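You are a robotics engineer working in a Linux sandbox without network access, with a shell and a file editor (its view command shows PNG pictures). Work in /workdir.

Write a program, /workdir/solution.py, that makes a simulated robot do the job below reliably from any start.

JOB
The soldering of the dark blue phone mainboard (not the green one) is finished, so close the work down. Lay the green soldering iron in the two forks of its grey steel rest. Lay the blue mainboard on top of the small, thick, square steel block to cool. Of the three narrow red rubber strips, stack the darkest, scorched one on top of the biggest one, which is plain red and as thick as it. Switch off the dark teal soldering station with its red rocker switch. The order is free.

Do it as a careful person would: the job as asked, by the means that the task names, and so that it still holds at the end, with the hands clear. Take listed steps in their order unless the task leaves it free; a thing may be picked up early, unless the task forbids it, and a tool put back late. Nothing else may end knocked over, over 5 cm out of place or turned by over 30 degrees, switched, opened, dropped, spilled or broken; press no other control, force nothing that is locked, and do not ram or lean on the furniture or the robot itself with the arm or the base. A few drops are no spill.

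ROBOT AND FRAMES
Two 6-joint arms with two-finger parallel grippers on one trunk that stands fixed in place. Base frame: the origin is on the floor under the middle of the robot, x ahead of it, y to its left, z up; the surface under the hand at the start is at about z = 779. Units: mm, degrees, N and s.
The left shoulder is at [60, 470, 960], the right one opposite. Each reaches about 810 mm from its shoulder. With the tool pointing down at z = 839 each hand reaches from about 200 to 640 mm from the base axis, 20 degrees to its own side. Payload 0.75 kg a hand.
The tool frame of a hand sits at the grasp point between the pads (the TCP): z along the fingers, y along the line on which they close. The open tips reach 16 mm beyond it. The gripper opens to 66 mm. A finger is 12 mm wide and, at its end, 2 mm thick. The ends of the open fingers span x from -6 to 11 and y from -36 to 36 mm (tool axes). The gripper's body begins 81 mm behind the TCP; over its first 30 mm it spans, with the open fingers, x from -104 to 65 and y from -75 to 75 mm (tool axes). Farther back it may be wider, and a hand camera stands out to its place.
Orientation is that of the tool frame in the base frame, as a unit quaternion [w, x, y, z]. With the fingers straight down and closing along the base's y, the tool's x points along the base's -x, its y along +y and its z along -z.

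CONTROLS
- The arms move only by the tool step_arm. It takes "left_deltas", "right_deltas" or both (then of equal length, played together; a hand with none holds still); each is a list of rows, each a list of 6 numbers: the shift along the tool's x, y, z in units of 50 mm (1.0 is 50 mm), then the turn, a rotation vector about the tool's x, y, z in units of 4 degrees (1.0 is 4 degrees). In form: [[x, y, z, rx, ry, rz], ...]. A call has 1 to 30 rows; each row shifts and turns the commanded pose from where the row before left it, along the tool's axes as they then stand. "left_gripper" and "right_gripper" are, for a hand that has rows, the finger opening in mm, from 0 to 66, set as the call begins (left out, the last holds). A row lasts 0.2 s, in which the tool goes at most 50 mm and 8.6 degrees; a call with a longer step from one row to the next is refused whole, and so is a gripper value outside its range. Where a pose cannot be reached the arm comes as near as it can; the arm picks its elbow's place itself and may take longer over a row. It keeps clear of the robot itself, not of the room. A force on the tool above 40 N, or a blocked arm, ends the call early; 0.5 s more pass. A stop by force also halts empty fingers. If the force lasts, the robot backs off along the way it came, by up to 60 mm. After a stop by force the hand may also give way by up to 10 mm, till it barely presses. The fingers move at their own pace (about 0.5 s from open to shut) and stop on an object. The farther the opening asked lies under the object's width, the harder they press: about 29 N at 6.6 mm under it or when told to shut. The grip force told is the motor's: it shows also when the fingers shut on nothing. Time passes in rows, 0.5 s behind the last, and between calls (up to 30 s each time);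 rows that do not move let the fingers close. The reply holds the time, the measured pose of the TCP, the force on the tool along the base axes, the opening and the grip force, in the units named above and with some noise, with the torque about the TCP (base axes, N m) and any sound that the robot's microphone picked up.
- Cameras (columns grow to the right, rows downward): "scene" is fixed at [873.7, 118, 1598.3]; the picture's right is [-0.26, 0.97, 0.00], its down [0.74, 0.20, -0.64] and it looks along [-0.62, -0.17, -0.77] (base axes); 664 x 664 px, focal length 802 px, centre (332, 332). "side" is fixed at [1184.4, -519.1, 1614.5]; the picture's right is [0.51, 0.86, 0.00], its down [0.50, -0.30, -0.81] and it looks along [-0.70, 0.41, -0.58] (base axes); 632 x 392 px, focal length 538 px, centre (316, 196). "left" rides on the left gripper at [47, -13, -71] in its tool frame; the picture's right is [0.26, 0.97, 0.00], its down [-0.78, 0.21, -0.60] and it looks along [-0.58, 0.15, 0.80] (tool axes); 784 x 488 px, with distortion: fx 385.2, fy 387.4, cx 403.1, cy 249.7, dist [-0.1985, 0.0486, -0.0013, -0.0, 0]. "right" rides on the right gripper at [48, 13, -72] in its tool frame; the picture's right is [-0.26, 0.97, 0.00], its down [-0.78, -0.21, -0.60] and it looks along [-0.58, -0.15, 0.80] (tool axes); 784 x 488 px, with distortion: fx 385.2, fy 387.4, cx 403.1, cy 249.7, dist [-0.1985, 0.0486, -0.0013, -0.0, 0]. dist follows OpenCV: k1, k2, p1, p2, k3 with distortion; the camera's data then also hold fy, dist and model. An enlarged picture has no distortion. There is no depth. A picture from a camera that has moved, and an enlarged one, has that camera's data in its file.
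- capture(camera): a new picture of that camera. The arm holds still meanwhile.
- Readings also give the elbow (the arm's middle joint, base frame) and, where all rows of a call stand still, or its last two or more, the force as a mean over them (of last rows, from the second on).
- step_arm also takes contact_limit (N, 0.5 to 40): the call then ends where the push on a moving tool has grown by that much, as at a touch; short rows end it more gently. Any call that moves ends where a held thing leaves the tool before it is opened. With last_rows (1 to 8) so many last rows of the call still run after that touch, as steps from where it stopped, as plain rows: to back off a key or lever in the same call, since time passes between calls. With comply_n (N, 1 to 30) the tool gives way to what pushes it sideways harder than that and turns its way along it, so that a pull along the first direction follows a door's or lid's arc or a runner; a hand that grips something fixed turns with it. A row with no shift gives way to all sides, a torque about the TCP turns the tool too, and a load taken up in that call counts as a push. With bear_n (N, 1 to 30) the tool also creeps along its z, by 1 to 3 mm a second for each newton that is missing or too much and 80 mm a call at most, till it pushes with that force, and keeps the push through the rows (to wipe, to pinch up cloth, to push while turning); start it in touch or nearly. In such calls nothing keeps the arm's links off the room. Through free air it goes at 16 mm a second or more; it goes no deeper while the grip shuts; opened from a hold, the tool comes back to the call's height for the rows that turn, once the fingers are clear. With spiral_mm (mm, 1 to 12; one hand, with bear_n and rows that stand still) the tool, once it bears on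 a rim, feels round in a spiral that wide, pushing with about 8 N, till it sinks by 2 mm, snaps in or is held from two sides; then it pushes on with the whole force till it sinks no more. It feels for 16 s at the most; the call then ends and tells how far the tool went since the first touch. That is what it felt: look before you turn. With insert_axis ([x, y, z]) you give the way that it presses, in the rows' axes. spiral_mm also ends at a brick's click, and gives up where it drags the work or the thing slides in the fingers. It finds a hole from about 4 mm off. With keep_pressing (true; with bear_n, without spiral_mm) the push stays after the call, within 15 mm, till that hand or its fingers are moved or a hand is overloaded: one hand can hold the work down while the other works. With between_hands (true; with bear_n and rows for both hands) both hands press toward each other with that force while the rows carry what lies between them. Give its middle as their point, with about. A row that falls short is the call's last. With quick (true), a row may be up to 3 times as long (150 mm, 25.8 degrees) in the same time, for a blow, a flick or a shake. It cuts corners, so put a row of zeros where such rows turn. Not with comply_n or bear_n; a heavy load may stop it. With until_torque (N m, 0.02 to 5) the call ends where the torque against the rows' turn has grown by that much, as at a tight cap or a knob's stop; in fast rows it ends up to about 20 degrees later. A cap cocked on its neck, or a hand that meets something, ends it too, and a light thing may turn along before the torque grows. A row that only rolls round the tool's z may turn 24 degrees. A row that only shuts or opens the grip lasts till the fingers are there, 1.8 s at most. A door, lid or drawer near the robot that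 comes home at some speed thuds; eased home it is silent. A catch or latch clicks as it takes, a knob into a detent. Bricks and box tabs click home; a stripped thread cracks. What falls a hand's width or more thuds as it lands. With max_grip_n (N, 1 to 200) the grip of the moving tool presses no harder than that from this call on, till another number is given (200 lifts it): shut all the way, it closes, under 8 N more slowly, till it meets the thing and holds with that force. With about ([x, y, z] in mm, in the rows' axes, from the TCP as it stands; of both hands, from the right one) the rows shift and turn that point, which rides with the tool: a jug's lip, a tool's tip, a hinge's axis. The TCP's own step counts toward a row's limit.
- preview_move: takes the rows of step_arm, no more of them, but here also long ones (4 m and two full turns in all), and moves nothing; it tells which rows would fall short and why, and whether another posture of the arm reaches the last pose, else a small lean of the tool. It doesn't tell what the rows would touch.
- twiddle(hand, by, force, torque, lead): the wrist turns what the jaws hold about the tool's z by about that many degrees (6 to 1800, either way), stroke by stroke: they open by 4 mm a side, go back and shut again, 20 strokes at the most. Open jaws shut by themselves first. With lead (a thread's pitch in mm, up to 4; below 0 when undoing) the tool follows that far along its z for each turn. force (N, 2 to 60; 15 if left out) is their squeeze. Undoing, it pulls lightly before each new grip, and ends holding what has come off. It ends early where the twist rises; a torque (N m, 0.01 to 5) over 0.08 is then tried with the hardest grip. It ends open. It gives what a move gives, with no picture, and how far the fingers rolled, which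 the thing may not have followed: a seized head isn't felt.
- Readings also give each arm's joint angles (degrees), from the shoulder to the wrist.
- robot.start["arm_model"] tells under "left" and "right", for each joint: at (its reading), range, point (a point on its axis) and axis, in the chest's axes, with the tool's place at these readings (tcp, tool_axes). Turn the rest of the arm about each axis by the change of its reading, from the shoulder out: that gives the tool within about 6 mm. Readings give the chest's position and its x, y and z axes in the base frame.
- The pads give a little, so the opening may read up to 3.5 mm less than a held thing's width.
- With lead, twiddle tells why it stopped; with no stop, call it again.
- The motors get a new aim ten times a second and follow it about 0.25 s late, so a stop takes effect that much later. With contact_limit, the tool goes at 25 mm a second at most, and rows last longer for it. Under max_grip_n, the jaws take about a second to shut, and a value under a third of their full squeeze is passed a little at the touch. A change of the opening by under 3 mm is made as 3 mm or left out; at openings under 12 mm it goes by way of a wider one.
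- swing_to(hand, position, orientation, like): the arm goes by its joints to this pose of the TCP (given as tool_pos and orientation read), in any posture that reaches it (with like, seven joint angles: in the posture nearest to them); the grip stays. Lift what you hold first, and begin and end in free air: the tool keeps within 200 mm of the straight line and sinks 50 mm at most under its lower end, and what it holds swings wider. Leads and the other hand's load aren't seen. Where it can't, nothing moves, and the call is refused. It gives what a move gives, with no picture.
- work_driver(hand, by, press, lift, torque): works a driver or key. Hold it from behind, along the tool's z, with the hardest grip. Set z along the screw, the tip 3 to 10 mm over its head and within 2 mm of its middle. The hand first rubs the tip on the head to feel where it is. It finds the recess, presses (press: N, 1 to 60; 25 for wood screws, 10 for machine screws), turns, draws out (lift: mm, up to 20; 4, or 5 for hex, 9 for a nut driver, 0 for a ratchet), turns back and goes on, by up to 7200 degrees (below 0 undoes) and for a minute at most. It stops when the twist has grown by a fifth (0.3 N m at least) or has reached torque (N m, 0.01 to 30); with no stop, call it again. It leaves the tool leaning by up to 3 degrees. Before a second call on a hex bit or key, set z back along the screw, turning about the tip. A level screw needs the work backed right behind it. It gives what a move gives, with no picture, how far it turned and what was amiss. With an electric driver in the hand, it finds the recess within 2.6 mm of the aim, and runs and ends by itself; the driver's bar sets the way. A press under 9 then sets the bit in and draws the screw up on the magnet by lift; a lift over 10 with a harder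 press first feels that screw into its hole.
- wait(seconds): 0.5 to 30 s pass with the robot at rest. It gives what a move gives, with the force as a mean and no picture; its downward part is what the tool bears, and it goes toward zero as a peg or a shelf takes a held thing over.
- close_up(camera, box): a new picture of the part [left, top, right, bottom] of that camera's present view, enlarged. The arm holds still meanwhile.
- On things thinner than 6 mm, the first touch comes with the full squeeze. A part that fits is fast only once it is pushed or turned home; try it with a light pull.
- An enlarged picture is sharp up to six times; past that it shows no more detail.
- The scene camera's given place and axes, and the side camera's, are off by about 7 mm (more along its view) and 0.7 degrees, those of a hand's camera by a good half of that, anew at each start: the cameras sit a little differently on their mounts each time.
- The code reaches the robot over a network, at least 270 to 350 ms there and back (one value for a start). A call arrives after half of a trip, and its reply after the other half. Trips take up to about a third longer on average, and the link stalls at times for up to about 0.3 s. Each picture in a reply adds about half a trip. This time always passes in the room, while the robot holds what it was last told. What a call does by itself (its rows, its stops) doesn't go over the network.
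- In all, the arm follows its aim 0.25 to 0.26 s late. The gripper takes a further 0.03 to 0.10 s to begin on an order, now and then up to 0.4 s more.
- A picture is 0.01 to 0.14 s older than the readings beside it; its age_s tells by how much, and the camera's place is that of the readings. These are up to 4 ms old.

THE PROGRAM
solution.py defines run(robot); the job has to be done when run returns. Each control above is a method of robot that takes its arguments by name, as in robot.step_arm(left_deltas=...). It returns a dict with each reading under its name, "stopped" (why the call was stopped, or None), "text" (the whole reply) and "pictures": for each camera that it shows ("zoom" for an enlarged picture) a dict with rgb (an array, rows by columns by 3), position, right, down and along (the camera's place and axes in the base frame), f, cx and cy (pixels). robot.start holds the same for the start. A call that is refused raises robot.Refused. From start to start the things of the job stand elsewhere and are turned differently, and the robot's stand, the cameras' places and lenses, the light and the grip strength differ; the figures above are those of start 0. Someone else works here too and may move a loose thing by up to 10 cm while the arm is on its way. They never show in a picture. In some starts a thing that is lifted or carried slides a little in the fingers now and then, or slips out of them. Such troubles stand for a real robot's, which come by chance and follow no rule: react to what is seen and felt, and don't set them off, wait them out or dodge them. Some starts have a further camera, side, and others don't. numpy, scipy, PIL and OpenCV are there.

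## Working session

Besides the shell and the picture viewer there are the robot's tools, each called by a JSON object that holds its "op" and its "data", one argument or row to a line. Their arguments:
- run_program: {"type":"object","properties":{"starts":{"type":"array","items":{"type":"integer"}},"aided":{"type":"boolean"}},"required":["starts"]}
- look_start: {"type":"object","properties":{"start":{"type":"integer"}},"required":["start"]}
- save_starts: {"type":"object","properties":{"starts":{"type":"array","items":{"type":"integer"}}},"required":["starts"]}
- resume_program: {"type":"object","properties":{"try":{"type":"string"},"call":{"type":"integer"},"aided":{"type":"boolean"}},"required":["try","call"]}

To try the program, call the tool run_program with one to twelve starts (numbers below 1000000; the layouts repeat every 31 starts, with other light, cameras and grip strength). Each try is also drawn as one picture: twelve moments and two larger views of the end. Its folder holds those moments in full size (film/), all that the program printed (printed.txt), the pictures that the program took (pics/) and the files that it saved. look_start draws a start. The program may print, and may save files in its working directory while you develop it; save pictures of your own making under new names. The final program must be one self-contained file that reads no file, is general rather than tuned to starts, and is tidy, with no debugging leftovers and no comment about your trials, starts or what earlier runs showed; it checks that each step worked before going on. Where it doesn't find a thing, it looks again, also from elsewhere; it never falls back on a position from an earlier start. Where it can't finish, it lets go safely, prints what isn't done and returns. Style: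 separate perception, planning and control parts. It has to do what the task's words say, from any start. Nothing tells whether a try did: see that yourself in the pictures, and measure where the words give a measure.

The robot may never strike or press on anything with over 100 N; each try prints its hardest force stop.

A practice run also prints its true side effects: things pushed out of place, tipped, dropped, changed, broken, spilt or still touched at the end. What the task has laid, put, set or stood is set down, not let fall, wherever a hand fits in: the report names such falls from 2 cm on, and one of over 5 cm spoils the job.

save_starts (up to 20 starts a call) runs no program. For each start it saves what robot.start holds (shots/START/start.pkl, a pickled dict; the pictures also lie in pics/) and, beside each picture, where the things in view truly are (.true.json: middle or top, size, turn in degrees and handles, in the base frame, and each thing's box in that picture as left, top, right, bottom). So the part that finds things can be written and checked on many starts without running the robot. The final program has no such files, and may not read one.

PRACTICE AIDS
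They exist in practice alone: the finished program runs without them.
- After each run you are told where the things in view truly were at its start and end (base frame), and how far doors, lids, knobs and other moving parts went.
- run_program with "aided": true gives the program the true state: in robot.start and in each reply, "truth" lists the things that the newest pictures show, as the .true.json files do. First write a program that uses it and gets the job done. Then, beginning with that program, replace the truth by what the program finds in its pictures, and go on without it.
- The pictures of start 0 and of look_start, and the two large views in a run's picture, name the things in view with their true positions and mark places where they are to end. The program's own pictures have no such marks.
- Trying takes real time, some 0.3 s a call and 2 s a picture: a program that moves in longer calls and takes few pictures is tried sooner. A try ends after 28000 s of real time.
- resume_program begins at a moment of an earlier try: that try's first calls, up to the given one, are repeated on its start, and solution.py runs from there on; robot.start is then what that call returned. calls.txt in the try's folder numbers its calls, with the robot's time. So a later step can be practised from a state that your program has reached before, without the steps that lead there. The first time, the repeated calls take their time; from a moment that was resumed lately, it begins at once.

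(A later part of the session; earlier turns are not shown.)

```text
truly, at the start (base frame, mm): soldering iron middle [321.0, 3.0, 795.0], turned -101.0 degrees; iron rest top [347.0, -155.0, 804.0], turned -90.0 degrees; blue phone mainboard middle [324.0, 135.0, 790.0], turned -90.0 degrees; steel bench block middle [331.0, 217.0, 793.0], turned -90.0 degrees; scorched rubber block middle [361.0, 125.0, 792.0], turned -90.0 degrees; long rubber block middle [417.0, 225.0, 787.0], turned 0.0 degrees; soldering station switch middle [606.0, -118.0, 830.0], turned to 12.0 degrees (shut -12.0, open 12.0); iron rest middle [347.0, -155.0, 800.0], turned 0.0 degrees; curing box lid middle [434.0, -221.0, 815.0], turned to -0.0 degrees (shut 0.0, open 100.0); wide rubber offcut middle [390.0, -54.0, 785.0], turned 0.0 degrees; flat file middle [412.0, -52.0, 789.0], turned -83.0 degrees; black key flex middle [441.0, -50.0, 783.0], turned -94.0 degrees; paper warranty label middle [466.0, -124.0, 784.0], its own corners [[447.0, -112.0, 784.0], [468.0, -146.0, 782.0], [485.0, -135.0, 783.0], [465.0, -101.0, 784.0]], 100% lying open; tin heat shield middle [392.0, 23.0, 788.0], turned -90.0 degrees; curing box button middle [417.0, -301.0, 811.0], slid to -0.0 (shut 0.0, open 2.0); tweezers arm middle [411.0, 23.0, 793.0], turned to -0.0 degrees (shut 0.0, open 5.0)
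truly, at the end (base frame, mm): soldering iron middle [348.0, -137.0, 811.0], turned -89.0 degrees; iron rest top [347.0, -155.0, 804.0], turned -90.0 degrees; blue phone mainboard middle [332.0, 215.0, 805.0], turned -90.0 degrees; steel bench block middle [331.0, 217.0, 793.0], turned -90.0 degrees; scorched rubber block middle [416.0, 226.0, 794.0], turned 178.0 degrees; long rubber block middle [418.0, 225.0, 787.0], turned 0.0 degrees; soldering station switch middle [606.0, -118.0, 830.0], turned to -12.0 degrees (shut -12.0, open 12.0); heating plate switch middle [358.0, -582.0, 827.0], turned to -12.0 degrees (shut -12.0, open 12.0); heating plate dial middle [355.0, -515.0, 836.0], turned to 0.0 degrees (shut 0.0, open 240.0); green antenna board middle [287.0, 487.0, 782.0], turned -60.0 degrees; motors drawer middle [127.0, -851.0, 844.0], slid to 0.0 (shut 0.0, open 110.0); cut piece of backlight plate middle [312.0, 470.0, 780.0], turned -24.0 degrees; earbud case lid middle [368.0, 416.0, 823.0], turned to -0.0 degrees (shut 0.0, open 105.0); sponge middle [375.0, 770.0, 792.0]; earbud charging case middle [368.0, 416.0, 808.0], turned -112.0 degrees; red supply lead middle [388.0, 390.0, 832.0]
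truly, parts that move: soldering station switch turns from -12 (shut) to 12 (open) degrees: 12 at the start, -12 to 12 on the way, -12 at the end; curing box lid turns from 0 (shut) to 100 (open) degrees: -0 at the start, -0 to -0 on the way, -0 at the end; curing box button slides from 0 (shut) to 2 (open) mm: -0 at the start, -0 to -0 on the way, -0 at the end; tweezers arm turns from 0 (shut) to 5 (open) degrees: -0 at the start, -0 to -0 on the way, -0 at the end; heating plate switch turns from -12 (shut) to 12 (open) degrees: -12 at the start, -12 to -12 on the way, -12 at the end; heating plate dial turns from 0 (shut) to 240 (open) degrees: 0 at the start, 0 to 0 on the way, 0 at the end; charger switch turns from -12 (shut) to 12 (open) degrees: -12 at the start, -12 to -12 on the way, -12 at the end; motors drawer slides from 0 (shut) to 110 (open) mm: 0 at the start, 0 to 0 on the way, 0 at the end
Trouble: the right arm stopped short: stopped in row 10 (right hand): the held thing left the tool; the commanded pose is now the measured one
All done.

start 71: the program ran to its end; ended at 322 s after 201 calls; force stops 0; side effects: none; picture: runs/021_start71/film.png
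truly, at the start (base frame, mm): soldering iron middle [321.0, 3.0, 795.0], turned -101.0 degrees; iron rest top [347.0, -155.0, 804.0], turned -90.0 degrees; blue phone mainboard middle [324.0, 135.0, 790.0], turned -90.0 degrees; steel bench block middle [331.0, 217.0, 793.0], turned -90.0 degrees; scorched rubber block middle [361.0, 125.0, 792.0], turned -90.0 degrees; long rubber block middle [417.0, 225.0, 787.0], turned 0.0 degrees; soldering station switch middle [606.0, -118.0, 830.0], turned to 12.0 degrees (shut -12.0, open 12.0); iron rest middle [347.0, -155.0, 800.0], turned 0.0 degrees; wide rubber offcut middle [390.0, -54.0, 785.0], turned 0.0 degrees; red soldering pad middle [372.0, 70.0, 785.0], turned -92.0 degrees; flat file middle [412.0, -52.0, 789.0], turned -83.0 degrees; charging board middle [353.0, 264.0, 781.0], turned -28.0 degrees; tin heat shield middle [392.0, 23.0, 788.0], turned -90.0 degrees; silicone work mat middle [414.0, 84.0, 784.0], turned -92.0 degrees; key flex strip middle [408.0, 53.0, 788.0], turned -42.0 degrees; tweezers arm middle [411.0, 23.0, 793.0], turned to -0.0 degrees (shut 0.0, open 5.0)
truly, at the end (base frame, mm): soldering iron middle [343.0, -136.0, 811.0], turned -91.0 degrees; iron rest top [347.0, -155.0, 804.0], turned -90.0 degrees; blue phone mainboard middle [332.0, 218.0, 805.0], turned -90.0 degrees; steel bench block middle [331.0, 217.0, 793.0], turned -90.0 degrees; scorched rubber block middle [416.0, 223.0, 794.0], turned 178.0 degrees; long rubber block middle [418.0, 224.0, 787.0], turned 0.0 degrees; soldering station switch middle [606.0, -118.0, 830.0], turned to -12.0 degrees (shut -12.0, open 12.0); heating plate switch middle [357.0, -582.0, 827.0], turned to -12.0 degrees (shut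 -12.0, open 12.0); heating plate dial middle [355.0, -515.0, 836.0], turned to 0.0 degrees (shut 0.0, open 240.0); charger switch middle [540.0, 575.0, 987.0], turned to -12.0 degrees (shut -12.0, open 12.0); green antenna board middle [287.0, 486.0, 782.0], turned -60.0 degrees; motors drawer middle [127.0, -851.0, 844.0], slid to 0.0 (shut 0.0, open 110.0); screen heating plate middle [450.0, -540.0, 806.0], turned -90.0 degrees; sponge middle [375.0, 770.0, 792.0]; cut piece of backlight plate middle [312.0, 470.0, 780.0], turned -24.0 degrees; lid middle [360.0, 940.0, 923.0], turned -90.0 degrees
truly, parts that move: soldering station switch turns from -12 (shut) to 12 (open) degrees: 12 at the start, -12 to 12 on the way, -12 at the end; tweezers arm turns from 0 (shut) to 5 (open) degrees: -0 at the start, -0 to -0 on the way, -0 at the end; charger switch turns from -12 (shut) to 12 (open) degrees: -12 at the start, -12 to -12 on the way, -12 at the end; curing box lid turns from 0 (shut) to 100 (open) degrees: -0 at the start, -0 to -0 on the way, -0 at the end; heating plate switch turns from -12 (shut) to 12 (open) degrees: -12 at the start, -12 to -12 on the way, -12 at the end; heating plate dial turns from 0 (shut) to 240 (open) degrees: 0 at the start, 0 to 0 on the way, 0 at the end; earbud case lid turns from 0 (shut) to 105 (open) degrees: -0 at the start, -0 to -0 on the way, -0 at the end; curing box button slides from 0 (shut) to 2 (open) mm: -0 at the start, -0 to -0 on the way, -0 at the end
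All done.

start 72: the program ran to its end; ended at 324 s after 188 calls; force stops 0; side effects: none; picture: runs/021_start72/film.png
truly, at the start (base frame, mm): soldering iron middle [271.0, -47.0, 795.0], turned -101.0 degrees; iron rest top [297.0, -205.0, 804.0], turned -90.0 degrees; blue phone mainboard middle [274.0, 85.0, 790.0], turned -90.0 degrees; steel bench block middle [281.0, 167.0, 793.0], turned -90.0 degrees; scorched rubber block middle [311.0, 75.0, 792.0], turned -90.0 degrees; long rubber block middle [367.0, 175.0, 787.0], turned 0.0 degrees; soldering station switch middle [556.0, -168.0, 830.0], turned to 12.0 degrees (shut -12.0, open 12.0); wide rubber offcut middle [340.0, -104.0, 785.0], turned 0.0 degrees; flat file middle [362.0, -102.0, 789.0], turned -83.0 degrees; iron rest middle [297.0, -205.0, 800.0], turned 0.0 degrees; curing box lid middle [384.0, -271.0, 815.0], turned to -0.0 degrees (shut 0.0, open 100.0); black key flex middle [391.0, -100.0, 783.0], turned -94.0 degrees; paper warranty label middle [416.0, -174.0, 784.0], its own corners [[397.0, -162.0, 784.0], [418.0, -196.0, 782.0], [435.0, -185.0, 783.0], [415.0, -151.0, 784.0]], 100% lying open; tweezers arm middle [361.0, -27.0, 793.0], turned to -0.0 degrees (shut 0.0, open 5.0); connector bracket middle [411.0, -84.0, 784.0], turned -98.0 degrees; tin heat shield middle [342.0, -27.0, 788.0], turned -90.0 degrees
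truly, at the end (base frame, mm): soldering iron middle [295.0, -188.0, 811.0], turned -90.0 degrees; iron rest top [297.0, -205.0, 804.0], turned -90.0 degrees; blue phone mainboard middle [280.0, 166.0, 805.0], turned -90.0 degrees; steel bench block middle [281.0, 167.0, 793.0], turned -90.0 degrees; scorched rubber block middle [365.0, 175.0, 794.0], turned 178.0 degrees; long rubber block middle [368.0, 174.0, 787.0], turned 0.0 degrees; soldering station switch middle [556.0, -168.0, 830.0], turned to -12.0 degrees (shut -12.0, open 12.0); charger switch middle [490.0, 525.0, 987.0], turned to -12.0 degrees (shut -12.0, open 12.0); heating plate dial middle [305.0, -565.0, 836.0], turned to 0.0 degrees (shut 0.0, open 240.0); heating plate switch middle [308.0, -632.0, 827.0], turned to -12.0 degrees (shut -12.0, open 12.0); lid middle [310.0, 890.0, 923.0], turned -90.0 degrees; sponge middle [325.0, 720.0, 792.0]; screen heating plate middle [400.0, -590.0, 806.0], turned -90.0 degrees; green antenna board middle [237.0, 437.0, 782.0], turned -60.0 degrees; cut piece of backlight plate middle [262.0, 420.0, 780.0], turned -24.0 degrees; distilled water bottle middle [310.0, 890.0, 854.0], turned -90.0 degrees
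truly, parts that move: soldering station switch turns from -12 (shut) to 12 (open) degrees: 12 at the start, -12 to 12 on the way, -12 at the end; curing box lid turns from 0 (shut) to 100 (open) degrees: -0 at the start, -0 to -0 on the way, -0 at the end; tweezers arm turns from 0 (shut) to 5 (open) degrees: -0 at the start, -0 to -0 on the way, -0 at the end; heating plate dial turns from 0 (shut) to 240 (open) degrees: 0 at the start, 0 to 0 on the way, 0 at the end; heating plate switch turns from -12 (shut) to 12 (open) degrees: -12 at the start, -12 to -12 on the way, -12 at the end; charger switch turns from -12 (shut) to 12 (open) degrees: -12 at the start, -12 to -12 on the way, -12 at the end; ultrasonic cleaner button slides from 0 (shut) to 2 (open) mm: -0 at the start, -0 to -0 on the way, -0 at the end; earbud case lid turns from 0 (shut) to 105 (open) degrees: -0 at the start, -0 to -0 on the way, -0 at the end
All done.

start 74: the program ran to its end; ended at 375 s after 226 calls; force stops 0; side effects: none; picture: runs/021_start74/film.png
truly, at the start (base frame, mm): soldering iron middle [271.0, -47.0, 795.0], turned -101.0 degrees; iron rest top [297.0, -205.0, 804.0], turned -90.0 degrees; blue phone mainboard middle [274.0, 85.0, 790.0], turned -90.0 degrees; steel bench block middle [281.0, 167.0, 793.0], turned -90.0 degrees; scorched rubber block middle [311.0, 75.0, 792.0], turned -90.0 degrees; long rubber block middle [367.0, 175.0, 787.0], turned 0.0 degrees; soldering station switch middle [556.0, -168.0, 830.0], turned to 12.0 degrees (shut -12.0, open 12.0); charging board middle [303.0, 214.0, 781.0], turned -28.0 degrees; white ear tip middle [432.0, 102.0, 789.0], turned -87.0 degrees; tan supply lead middle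 [365.0, 328.0, 845.0]; white supply lead middle [351.0, 330.0, 844.0]; earbud cell middle [425.0, 104.0, 785.0], turned -101.0 degrees; earpiece speaker middle [407.0, 56.0, 789.0], turned -66.0 degrees; taped sensor middle [425.0, 92.0, 785.0], turned -94.0 degrees; red soldering pad middle [322.0, 20.0, 785.0], turned -92.0 degrees; silicone work mat middle [364.0, 34.0, 784.0], turned -92.0 degrees
truly, at the end (base frame, mm): soldering iron middle [295.0, -188.0, 811.0], turned -90.0 degrees; iron rest top [297.0, -205.0, 804.0], turned -90.0 degrees; blue phone mainboard middle [283.0, 167.0, 805.0], turned -89.0 degrees; steel bench block middle [281.0, 167.0, 793.0], turned -90.0 degrees; scorched rubber block middle [368.0, 177.0, 794.0], turned 177.0 degrees; long rubber block middle [368.0, 175.0, 787.0], turned 0.0 degrees; soldering station switch middle [556.0, -168.0, 830.0], turned to -12.0 degrees (shut -12.0, open 12.0); heating plate dial middle [305.0, -565.0, 836.0], turned to 0.0 degrees (shut 0.0, open 240.0); heating plate switch middle [308.0, -632.0, 827.0], turned to -12.0 degrees (shut -12.0, open 12.0); sponge middle [325.0, 720.0, 792.0]; screen heating plate middle [400.0, -590.0, 806.0], turned -90.0 degrees; ultrasonic cleaner button middle [385.0, 820.0, 821.0], slid to -0.0 (shut 0.0, open 2.0); green antenna board middle [237.0, 437.0, 782.0], turned -60.0 degrees; distilled water bottle middle [310.0, 890.0, 854.0], turned -90.0 degrees; cut piece of backlight plate middle [262.0, 420.0, 780.0], turned -24.0 degrees; earbud case lid middle [318.0, 366.0, 823.0], turned to -0.0 degrees (shut 0.0, open 105.0)
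truly, parts that move: soldering station switch turns from -12 (shut) to 12 (open) degrees: 12 at the start, -12 to 12 on the way, -12 at the end; tweezers arm turns from 0 (shut) to 5 (open) degrees: -0 at the start, -0 to -0 on the way, -0 at the end; curing box lid turns from 0 (shut) to 100 (open) degrees: -0 at the start, -0 to -0 on the way, -0 at the end; heating plate dial turns from 0 (shut) to 240 (open) degrees: 0 at the start, 0 to 0 on the way, 0 at the end; heating plate switch turns from -12 (shut) to 12 (open) degrees: -12 at the start, -12 to -12 on the way, -12 at the end; earbud case lid turns from 0 (shut) to 105 (open) degrees: -0 at the start, -0 to -0 on the way, -0 at the end; curing box button slides from 0 (shut) to 2 (open) mm: -0 at the start, -0 to -0 on the way, -0 at the end; temperature dial turns from 0 (shut) to 240 (open) degrees: 120 at the start, 120 to 120 on the way, 120 at the end
Trouble: the left arm stopped short: stopped in row 4 (left hand): the held thing left the tool; the commanded pose is now the measured one
All done.

start 94: the program ran to its end; ended at 317 s after 193 calls; force stops 0; side effects: none; picture: runs/021_start94/film.png
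truly, at the start (base frame, mm): soldering iron middle [271.0, -47.0, 795.0], turned -101.0 degrees; iron rest top [297.0, -205.0, 804.0], turned -90.0 degrees; blue phone mainboard middle [274.0, 85.0, 790.0], turned -90.0 degrees; steel bench block middle [281.0, 167.0, 793.0], turned -90.0 degrees; scorched rubber block middle [311.0, 75.0, 792.0], turned -90.0 degrees; long rubber block middle [367.0, 175.0, 787.0], turned 0.0 degrees; soldering station switch middle [556.0, -168.0, 830.0], turned to 12.0 degrees (shut -12.0, open 12.0); curing box lid middle [384.0, -271.0, 815.0], turned to -0.0 degrees (shut 0.0, open 100.0); iron rest middle [297.0, -205.0, 800.0], turned 0.0 degrees; wide rubber offcut middle [340.0, -104.0, 785.0], turned 0.0 degrees; flat file middle [362.0, -102.0, 789.0], turned -83.0 degrees; red soldering pad middle [322.0, 20.0, 785.0], turned -92.0 degrees; black key flex middle [391.0, -100.0, 783.0], turned -94.0 degrees; paper warranty label middle [416.0, -174.0, 784.0], its own corners [[397.0, -162.0, 784.0], [418.0, -196.0, 782.0], [435.0, -185.0, 783.0], [415.0, -151.0, 784.0]], 100% lying open; key flex strip middle [358.0, 3.0, 788.0], turned -42.0 degrees; silicone work mat middle [364.0, 34.0, 784.0], turned -92.0 degrees
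truly, at the end (base frame, mm): soldering iron middle [296.0, -189.0, 811.0], turned -91.0 degrees; iron rest top [297.0, -205.0, 804.0], turned -90.0 degrees; blue phone mainboard middle [281.0, 167.0, 805.0], turned -90.0 degrees; steel bench block middle [281.0, 167.0, 793.0], turned -90.0 degrees; scorched rubber block middle [365.0, 174.0, 794.0], turned 178.0 degrees; long rubber block middle [368.0, 174.0, 787.0], turned 0.0 degrees; soldering station switch middle [556.0, -168.0, 830.0], turned to -12.0 degrees (shut -12.0, open 12.0); charger switch middle [490.0, 525.0, 987.0], turned to -12.0 degrees (shut -12.0, open 12.0); heating plate dial middle [305.0, -565.0, 836.0], turned to 0.0 degrees (shut 0.0, open 240.0); heating plate switch middle [308.0, -632.0, 827.0], turned to -12.0 degrees (shut -12.0, open 12.0); lid middle [310.0, 890.0, 923.0], turned -90.0 degrees; sponge middle [325.0, 720.0, 792.0]; screen heating plate middle [400.0, -590.0, 806.0], turned -90.0 degrees; green antenna board middle [237.0, 437.0, 782.0], turned -60.0 degrees; distilled water bottle middle [310.0, 890.0, 854.0], turned -90.0 degrees; cut piece of backlight plate middle [262.0, 420.0, 780.0], turned -24.0 degrees
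truly, parts that move: soldering station switch turns from -12 (shut) to 12 (open) degrees: 12 at the start, -12 to 12 on the way, -12 at the end; curing box lid turns from 0 (shut) to 100 (open) degrees: -0 at the start, -0 to -0 on the way, -0 at the end; charger switch turns from -12 (shut) to 12 (open) degrees: -12 at the start, -12 to -12 on the way, -12 at the end; heating plate dial turns from 0 (shut) to 240 (open) degrees: 0 at the start, 0 to 0 on the way, 0 at the end; heating plate switch turns from -12 (shut) to 12 (open) degrees: -12 at the start, -12 to -12 on the way, -12 at the end; earbud case lid turns from 0 (shut) to 105 (open) degrees: -0 at the start, -0 to -0 on the way, -0 at the end; tweezers arm turns from 0 (shut) to 5 (open) degrees: -0 at the start, -0 to -0 on the way, -0 at the end; ultrasonic cleaner lid turns from 0 (shut) to 100 (open) degrees: -0 at the start, -0 to -0 on the way, -0 at the end
All done.

start 96: the program ran to its end; ended at 309 s after 185 calls; force stops 0; side effects: none; picture: runs/021_start96/film.png
truly, at the start (base frame, mm): soldering iron middle [321.0, 3.0, 795.0], turned -101.0 degrees; iron rest top [347.0, -155.0, 804.0], turned -90.0 degrees; blue phone mainboard middle [324.0, 135.0, 790.0], turned -90.0 degrees; steel bench block middle [331.0, 217.0, 793.0], turned -90.0 degrees; scorched rubber block middle [361.0, 125.0, 792.0], turned -90.0 degrees; long rubber block middle [417.0, 225.0, 787.0], turned 0.0 degrees; soldering station switch middle [606.0, -118.0, 830.0], turned to 12.0 degrees (shut -12.0, open 12.0); red soldering pad middle [372.0, 70.0, 785.0], turned -92.0 degrees; silicone work mat middle [414.0, 84.0, 784.0], turned -92.0 degrees; key flex strip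 middle [408.0, 53.0, 788.0], turned -42.0 degrees; charging board middle [353.0, 264.0, 781.0], turned -28.0 degrees; tin heat shield middle [392.0, 23.0, 788.0], turned -90.0 degrees; earpiece speaker middle [457.0, 106.0, 789.0], turned -66.0 degrees; tweezers arm middle [411.0, 23.0, 793.0], turned to -0.0 degrees (shut 0.0, open 5.0); curved tweezers middle [413.0, 32.0, 792.0], turned -55.0 degrees; earbud cell middle [475.0, 154.0, 785.0], turned -101.0 degrees
truly, at the end (base frame, mm): soldering iron middle [346.0, -142.0, 811.0], turned -90.0 degrees; iron rest top [347.0, -155.0, 804.0], turned -90.0 degrees; blue phone mainboard middle [331.0, 216.0, 805.0], turned -89.0 degrees; steel bench block middle [331.0, 217.0, 793.0], turned -90.0 degrees; scorched rubber block middle [417.0, 225.0, 794.0], turned 177.0 degrees; long rubber block middle [418.0, 224.0, 787.0], turned 0.0 degrees; soldering station switch middle [606.0, -118.0, 830.0], turned to -12.0 degrees (shut -12.0, open 12.0); heating plate switch middle [358.0, -582.0, 827.0], turned to -12.0 degrees (shut -12.0, open 12.0); heating plate dial middle [355.0, -515.0, 836.0], turned to 0.0 degrees (shut 0.0, open 240.0); green antenna board middle [287.0, 487.0, 782.0], turned -60.0 degrees; cut piece of backlight plate middle [312.0, 470.0, 780.0], turned -24.0 degrees; sponge middle [375.0, 770.0, 792.0]; earbud case lid middle [368.0, 416.0, 823.0], turned to -0.0 degrees (shut 0.0, open 105.0); motors drawer middle [127.0, -851.0, 844.0], slid to 0.0 (shut 0.0, open 110.0); screen heating plate middle [450.0, -540.0, 806.0], turned -90.0 degrees; earbud charging case middle [368.0, 416.0, 808.0], turned -112.0 degrees
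truly, parts that move: soldering station switch turns from -12 (shut) to 12 (open) degrees: 12 at the start, -12 to 12 on the way, -12 at the end; tweezers arm turns from 0 (shut) to 5 (open) degrees: -0 at the start, -0 to -0 on the way, -0 at the end; charger switch turns from -12 (shut) to 12 (open) degrees: -12 at the start, -12 to -12 on the way, -12 at the end; curing box lid turns from 0 (shut) to 100 (open) degrees: -0 at the start, -0 to -0 on the way, -0 at the end; heating plate switch turns from -12 (shut) to 12 (open) degrees: -12 at the start, -12 to -12 on the way, -12 at the end; heating plate dial turns from 0 (shut) to 240 (open) degrees: 0 at the start, 0 to 0 on the way, 0 at the end; motors drawer slides from 0 (shut) to 110 (open) mm: 0 at the start, 0 to 0 on the way, 0 at the end; earbud case lid turns from 0 (shut) to 105 (open) degrees: -0 at the start, -0 to -0 on the way, -0 at the end
All done.

start 100: the program ran to its end; ended at 380 s after 229 calls; force stops 0; side effects: none; picture: runs/021_start100/film.png
truly, at the start (base frame, mm): soldering iron middle [271.0, -47.0, 795.0], turned -101.0 degrees; iron rest top [297.0, -205.0, 804.0], turned -90.0 degrees; blue phone mainboard middle [274.0, 85.0, 790.0], turned -90.0 degrees; steel bench block middle [281.0, 167.0, 793.0], turned -90.0 degrees; scorched rubber block middle [311.0, 75.0, 792.0], turned -90.0 degrees; long rubber block middle [367.0, 175.0, 787.0], turned 0.0 degrees; soldering station switch middle [556.0, -168.0, 830.0], turned to 12.0 degrees (shut -12.0, open 12.0); iron rest middle [297.0, -205.0, 800.0], turned 0.0 degrees; curing box lid middle [384.0, -271.0, 815.0], turned to -0.0 degrees (shut 0.0, open 100.0); wide rubber offcut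 middle [340.0, -104.0, 785.0], turned 0.0 degrees; tan supply lead middle [365.0, 328.0, 845.0]; white supply lead middle [351.0, 330.0, 844.0]; flat file middle [362.0, -102.0, 789.0], turned -83.0 degrees; charging board middle [303.0, 214.0, 781.0], turned -28.0 degrees; loudspeaker module middle [346.0, 246.0, 785.0], turned -28.0 degrees; beige supply lead middle [359.0, 338.0, 840.0]
truly, at the end (base frame, mm): soldering iron middle [295.0, -190.0, 811.0], turned -91.0 degrees; iron rest top [297.0, -205.0, 804.0], turned -90.0 degrees; blue phone mainboard middle [282.0, 168.0, 805.0], turned -90.0 degrees; steel bench block middle [281.0, 167.0, 793.0], turned -90.0 degrees; scorched rubber block middle [368.0, 175.0, 794.0], turned 179.0 degrees; long rubber block middle [368.0, 174.0, 787.0], turned 0.0 degrees; soldering station switch middle [556.0, -168.0, 830.0], turned to -12.0 degrees (shut -12.0, open 12.0); heating plate dial middle [305.0, -565.0, 836.0], turned to 0.0 degrees (shut 0.0, open 240.0); heating plate switch middle [308.0, -632.0, 827.0], turned to -12.0 degrees (shut -12.0, open 12.0); sponge middle [325.0, 720.0, 792.0]; screen heating plate middle [400.0, -590.0, 806.0], turned -90.0 degrees; green antenna board middle [237.0, 437.0, 782.0], turned -60.0 degrees; cut piece of backlight plate middle [262.0, 420.0, 780.0], turned -24.0 degrees; distilled water bottle middle [310.0, 890.0, 854.0], turned -90.0 degrees; earbud case lid middle [318.0, 366.0, 823.0], turned to -0.0 degrees (shut 0.0, open 105.0); green phone mainboard middle [325.0, -430.0, 782.0], turned -82.0 degrees
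truly, parts that move: soldering station switch turns from -12 (shut) to 12 (open) degrees: 12 at the start, -12 to 12 on the way, -12 at the end; curing box lid turns from 0 (shut) to 100 (open) degrees: -0 at the start, -0 to -0 on the way, -0 at the end; tweezers arm turns from 0 (shut) to 5 (open) degrees: -0 at the start, -0 to -0 on the way, -0 at the end; heating plate dial turns from 0 (shut) to 240 (open) degrees: 0 at the start, 0 to 0 on the way, 0 at the end; heating plate switch turns from -12 (shut) to 12 (open) degrees: -12 at the start, -12 to -12 on the way, -12 at the end; earbud case lid turns from 0 (shut) to 105 (open) degrees: -0 at the start, -0 to -0 on the way, -0 at the end; curing box button slides from 0 (shut) to 2 (open) mm: -0 at the start, -0 to -0 on the way, -0 at the end; temperature dial turns from 0 (shut) to 240 (open) degrees: 120 at the start, 120 to 120 on the way, 120 at the end
All done.

start 1234: the program ran to its end; ended at 310 s after 183 calls; force stops 0; side effects: none; picture: runs/021_start1234/film.png
truly, at the start (base frame, mm): soldering iron middle [271.0, 3.0, 795.0], turned -101.0 degrees; iron rest top [297.0, -155.0, 804.0], turned -90.0 degrees; blue phone mainboard middle [274.0, 135.0, 790.0], turned -90.0 degrees; steel bench block middle [281.0, 217.0, 793.0], turned -90.0 degrees; scorched rubber block middle [311.0, 125.0, 792.0], turned -90.0 degrees; long rubber block middle [367.0, 225.0, 787.0], turned 0.0 degrees; soldering station switch middle [556.0, -118.0, 830.0], turned to 12.0 degrees (shut -12.0, open 12.0); curing box lid middle [384.0, -221.0, 815.0], turned to -0.0 degrees (shut 0.0, open 100.0); iron rest middle [297.0, -155.0, 800.0], turned 0.0 degrees; wide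 rubber offcut middle [340.0, -54.0, 785.0], turned 0.0 degrees; flat file middle [362.0, -52.0, 789.0], turned -83.0 degrees; paper warranty label middle [416.0, -124.0, 784.0], its own corners [[397.0, -112.0, 784.0], [418.0, -146.0, 782.0], [435.0, -135.0, 783.0], [415.0, -101.0, 784.0]], 100% lying open; black key flex middle [391.0, -50.0, 783.0], turned -94.0 degrees; spare part pack middle [431.0, -105.0, 782.0], turned 0.0 degrees; connector bracket middle [411.0, -34.0, 784.0], turned -98.0 degrees; taped microphone middle [420.0, -34.0, 785.0], turned -90.0 degrees
truly, at the end (base frame, mm): soldering iron middle [298.0, -138.0, 811.0], turned -90.0 degrees; iron rest top [297.0, -155.0, 804.0], turned -90.0 degrees; blue phone mainboard middle [281.0, 216.0, 805.0], turned -89.0 degrees; steel bench block middle [281.0, 217.0, 793.0], turned -90.0 degrees; scorched rubber block middle [368.0, 223.0, 794.0], turned 177.0 degrees; long rubber block middle [368.0, 224.0, 787.0], turned 0.0 degrees; soldering station switch middle [556.0, -118.0, 830.0], turned to -12.0 degrees (shut -12.0, open 12.0); heating plate switch middle [308.0, -582.0, 827.0], turned to -12.0 degrees (shut -12.0, open 12.0); heating plate dial middle [305.0, -515.0, 836.0], turned to 0.0 degrees (shut 0.0, open 240.0); green antenna board middle [237.0, 487.0, 782.0], turned -60.0 degrees; sponge middle [325.0, 770.0, 792.0]; screen heating plate middle [400.0, -540.0, 806.0], turned -90.0 degrees; earbud case lid middle [318.0, 416.0, 823.0], turned to -0.0 degrees (shut 0.0, open 105.0); cut piece of backlight plate middle [262.0, 470.0, 780.0], turned -24.0 degrees; red supply lead middle [338.0, 390.0, 832.0]; white supply lead middle [351.0, 380.0, 844.0]
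truly, parts that move: soldering station switch turns from -12 (shut) to 12 (open) degrees: 12 at the start, -12 to 12 on the way, -12 at the end; curing box lid turns from 0 (shut) to 100 (open) degrees: -0 at the start, -0 to -0 on the way, -0 at the end; charger switch turns from -12 (shut) to 12 (open) degrees: -12 at the start, -12 to -12 on the way, -12 at the end; heating plate dial turns from 0 (shut) to 240 (open) degrees: 0 at the start, 0 to 0 on the way, 0 at the end; earbud case lid turns from 0 (shut) to 105 (open) degrees: -0 at the start, -0 to -0 on the way, -0 at the end; tweezers arm turns from 0 (shut) to 5 (open) degrees: -0 at the start, -0 to -0 on the way, -0 at the end; curing box button slides from 0 (shut) to 2 (open) mm: -0 at the start, -0 to -0 on the way, -0 at the end; temperature dial turns from 0 (shut) to 240 (open) degrees: 120 at the start, 120 to 120 on the way, 120 at the end
All done.

start 77777: the program ran to its end; ended at 348 s after 223 calls; force stops 0; side effects: none; picture: runs/021_start77777/film.png
truly, at the start (base frame, mm): soldering iron middle [271.0, 3.0, 795.0], turned -101.0 degrees; iron rest top [297.0, -155.0, 804.0], turned -90.0 degrees; blue phone mainboard middle [274.0, 135.0, 790.0], turned -90.0 degrees; steel bench block middle [281.0, 217.0, 793.0], turned -90.0 degrees; scorched rubber block middle [311.0, 125.0, 792.0], turned -90.0 degrees; long rubber block middle [367.0, 225.0, 787.0], turned 0.0 degrees; soldering station switch middle [556.0, -118.0, 830.0], turned to 12.0 degrees (shut -12.0, open 12.0); wide rubber offcut middle [340.0, -54.0, 785.0], turned 0.0 degrees; flat file middle [362.0, -52.0, 789.0], turned -83.0 degrees; iron rest middle [297.0, -155.0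, 800.0], turned 0.0 degrees; tin heat shield middle [342.0, 23.0, 788.0], turned -90.0 degrees; tweezers arm middle [361.0, 23.0, 793.0], turned to -0.0 degrees (shut 0.0, open 5.0); curved tweezers middle [363.0, 32.0, 792.0], turned -55.0 degrees; black key flex middle [391.0, -50.0, 783.0], turned -94.0 degrees; small lithium cell middle [391.0, 19.0, 790.0], turned -140.0 degrees; key flex strip middle [358.0, 53.0, 788.0], turned -42.0 degrees
truly, at the end (base frame, mm): soldering iron middle [294.0, -138.0, 811.0], turned -90.0 degrees; iron rest top [297.0, -155.0, 804.0], turned -90.0 degrees; blue phone mainboard middle [281.0, 218.0, 805.0], turned -89.0 degrees; steel bench block middle [281.0, 217.0, 793.0], turned -90.0 degrees; scorched rubber block middle [366.0, 225.0, 794.0], turned 177.0 degrees; long rubber block middle [368.0, 224.0, 787.0], turned 0.0 degrees; soldering station switch middle [556.0, -118.0, 830.0], turned to -12.0 degrees (shut -12.0, open 12.0); charger switch middle [490.0, 575.0, 987.0], turned to -12.0 degrees (shut -12.0, open 12.0); heating plate switch middle [307.0, -582.0, 827.0], turned to -12.0 degrees (shut -12.0, open 12.0); heating plate dial middle [305.0, -515.0, 836.0], turned to 0.0 degrees (shut 0.0, open 240.0); screen heating plate middle [400.0, -540.0, 806.0], turned -90.0 degrees; green antenna board middle [237.0, 486.0, 782.0], turned -60.0 degrees; sponge middle [325.0, 770.0, 792.0]; earbud case lid middle [318.0, 416.0, 823.0], turned to -0.0 degrees (shut 0.0, open 105.0); cut piece of backlight plate middle [262.0, 470.0, 780.0], turned -24.0 degrees; earbud charging case middle [318.0, 416.0, 808.0], turned -112.0 degrees
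truly, parts that move: soldering station switch turns from -12 (shut) to 12 (open) degrees: 12 at the start, -12 to 12 on the way, -12 at the end; tweezers arm turns from 0 (shut) to 5 (open) degrees: -0 at the start, -0 to -0 on the way, -0 at the end; charger switch turns from -12 (shut) to 12 (open) degrees: -12 at the start, -12 to -12 on the way, -12 at the end; heating plate switch turns from -12 (shut) to 12 (open) degrees: -12 at the start, -12 to -12 on the way, -12 at the end; heating plate dial turns from 0 (shut) to 240 (open) degrees: 0 at the start, 0 to 0 on the way, 0 at the end; earbud case lid turns from 0 (shut) to 105 (open) degrees: -0 at the start, -0 to -0 on the way, -0 at the end; curing box lid turns from 0 (shut) to 100 (open) degrees: -0 at the start, -0 to -0 on the way, -0 at the end; curing box button slides from 0 (shut) to 2 (open) mm: -0 at the start, -0 to -0 on the way, -0 at the end
Trouble: the left arm stopped short: stopped in row 2 (left hand): the held thing left the tool; the commanded pose is now the measured one
All done.
```

```bash
cd /workdir && cmp solution.py final.py && echo same && wc -l solution.py && python -m py_compile solution.py && echo ok; grep -nE "open\(|pickle|np\.load|imread|imwrite|truth" solution.py | head; ls runs | tail -15; for s in 68 74 77777 100; do echo "== $s"; cat runs/021_start$s/printed.txt | tail -15; done
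```

```text
same
1675 solution.py
ok
020_start63
020_start65
020_start69
021_start100
021_start1234
021_start62
021_start66
021_start67
021_start68
021_start71
021_start72
021_start74
021_start77777
021_start94
021_start96
== 68
Trouble: the right arm stopped short: stopped in row 10 (right hand): the held thing left the tool; the commanded pose is now the measured one
All done.
== 74
Trouble: the left arm stopped short: stopped in row 4 (left hand): the held thing left the tool; the commanded pose is now the measured one
All done.
== 77777
Trouble: the left arm stopped short: stopped in row 2 (left hand): the held thing left the tool; the commanded pose is now the measured one
All done.
== 100
All done.
```

View /workdir/runs/021_start74/film.png

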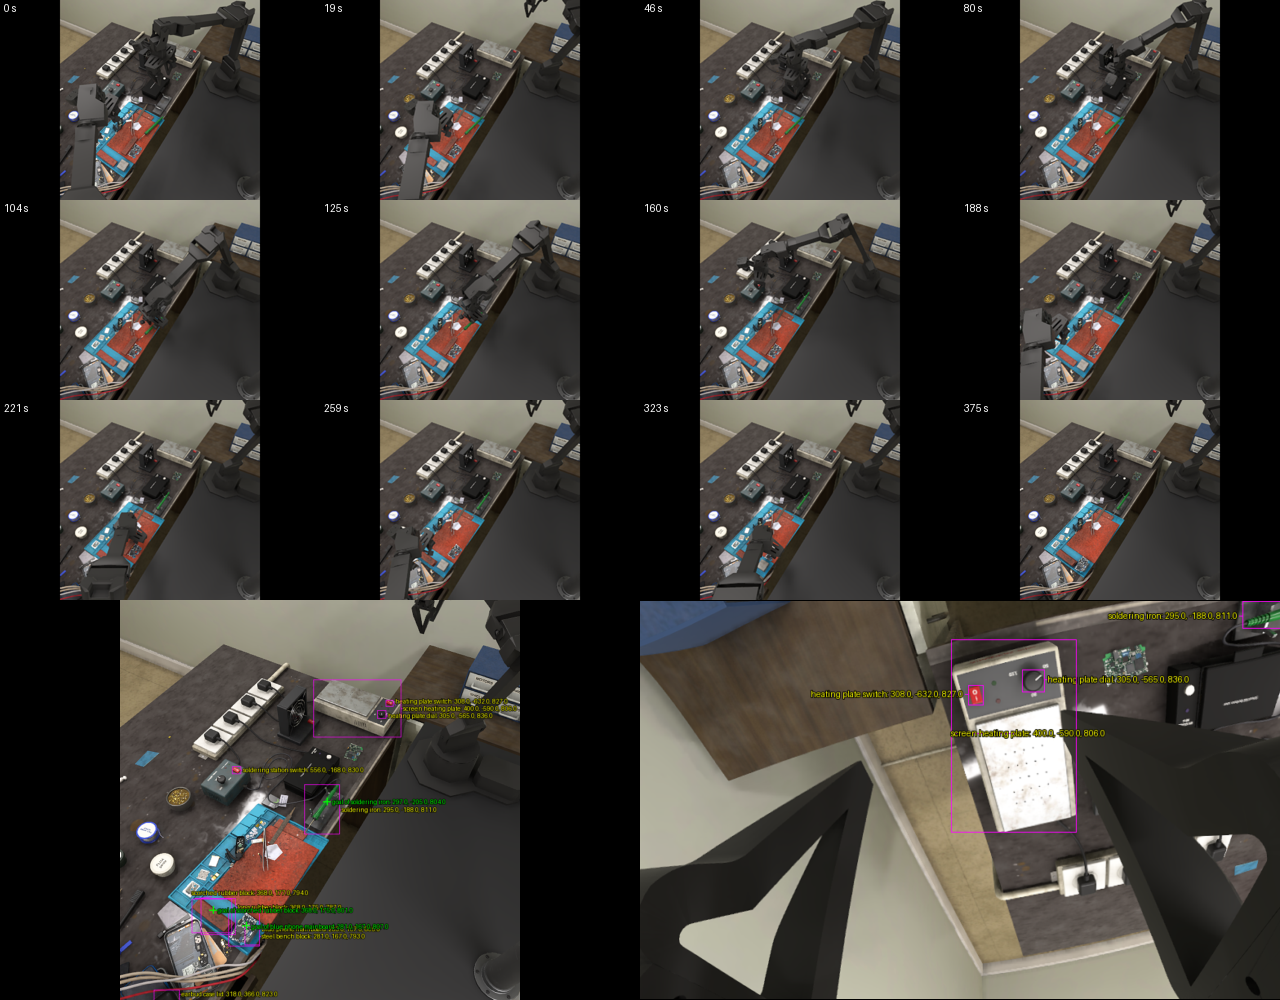

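```bash
cd /workdir && ls runs/021_start74; for s in 68 74 77777; do echo "== $s"; wc -l runs/021_start$s/calls.txt; grep -n -i -B4 -A2 "left the tool" runs/021_start$s/calls.txt | cut -c1-260; done; head -5 runs/021_start74/calls.txt | cut -c1-260
```

```text
calls.txt
film
film.png
pics
printed.txt
solution.py
== 68
237 runs/021_start68/calls.txt
== 74
226 runs/021_start74/calls.txt
== 77777
223 runs/021_start77777/calls.txt
1 1.0 s step_arm
2 4.5 s step_arm
3 5.5 s step_arm
4 9.0 s step_arm
5 9.4 s capture
```

```bash
cd /workdir && grep -n "^def \|^class " solution.py | tail -60; sed -n '/^def run/,$p' solution.py
```

```text
43:def turn_vector(matrix):
47:def wrap(angle, period=360.0):
51:def direction(yaw):
55:def bearing(vector):
59:def unit(vectors):
63:def area_points(area):
70:class Pose:
100:def tool_pose(position, heading, lean=0.0):
106:def nearest_rotation(columns):
112:class View:
167:class Chain:
220:def finger(points, opening, side):
224:def sample(image, pixels):
228:def finger_mask(view, opening):
240:def fit_mount(views, opening):
288:class Plan:
334:class Landmarks:
377:def sharp_peak(score):
392:class Shot:
401:class Localiser:
529:def tones(rgb):
535:def reddish(rgb):
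540:def white_balance(views):
548:class Material:
567:def pieces(start, end):
576:class Box:
601:class Handle(Box):
617:class Board(Box):
626:class Rest(Box):
653:class Thing:
691:class Ground:
718:def candidates(kind, plan, count):
749:class EdgeScan:
799:def refit(thing, views, spread):
824:def best_refit(kind, poses, view, spread):
830:def refit_held(thing, tool, view):
838:def refit_pushed(thing, view):
844:def colour_match(thing, views):
857:def sighted(thing, shown, share=1.0):
862:def find(kind, views, ground, near=None):
880:def rocker_marks(rocker, view):
903:def lamp_lit(rocker, view):
913:def crossing(eyes, points):
920:class Eyes:
999:class Task:
1051:class Grip:
1067:def clutter(task, thing, others, views):
1085:def feasible(arm, grip, pose):
1090:def plan_goal(task, arm, grip, pose, support):
1096:def plan_look(task, grip, start, goal):
1111:def plan_approach(task, start, stop, support):
1119:def plan_grip(task, arms, thing, support, crowding):
1135:def lookout(point, heading):
1141:def plan_press(arms, point):
1151:def watch_pose(tool):
1158:def plan_parking(arm, eye):
1170:def survey_poses(hand):
1182:class Arm:
1366:class Job:
1667:def run(robot):
def run(robot):
    job = Job(robot)
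    try:
        job.do()
    except (*TROUBLES, robot.Refused) as trouble:
        print("Stopped:", trouble)
        job.withdraw()
    missing = [words for words, done in job.done.items() if not done]
    print("Not done: " + "; ".join(missing) if missing else "All done.")
```

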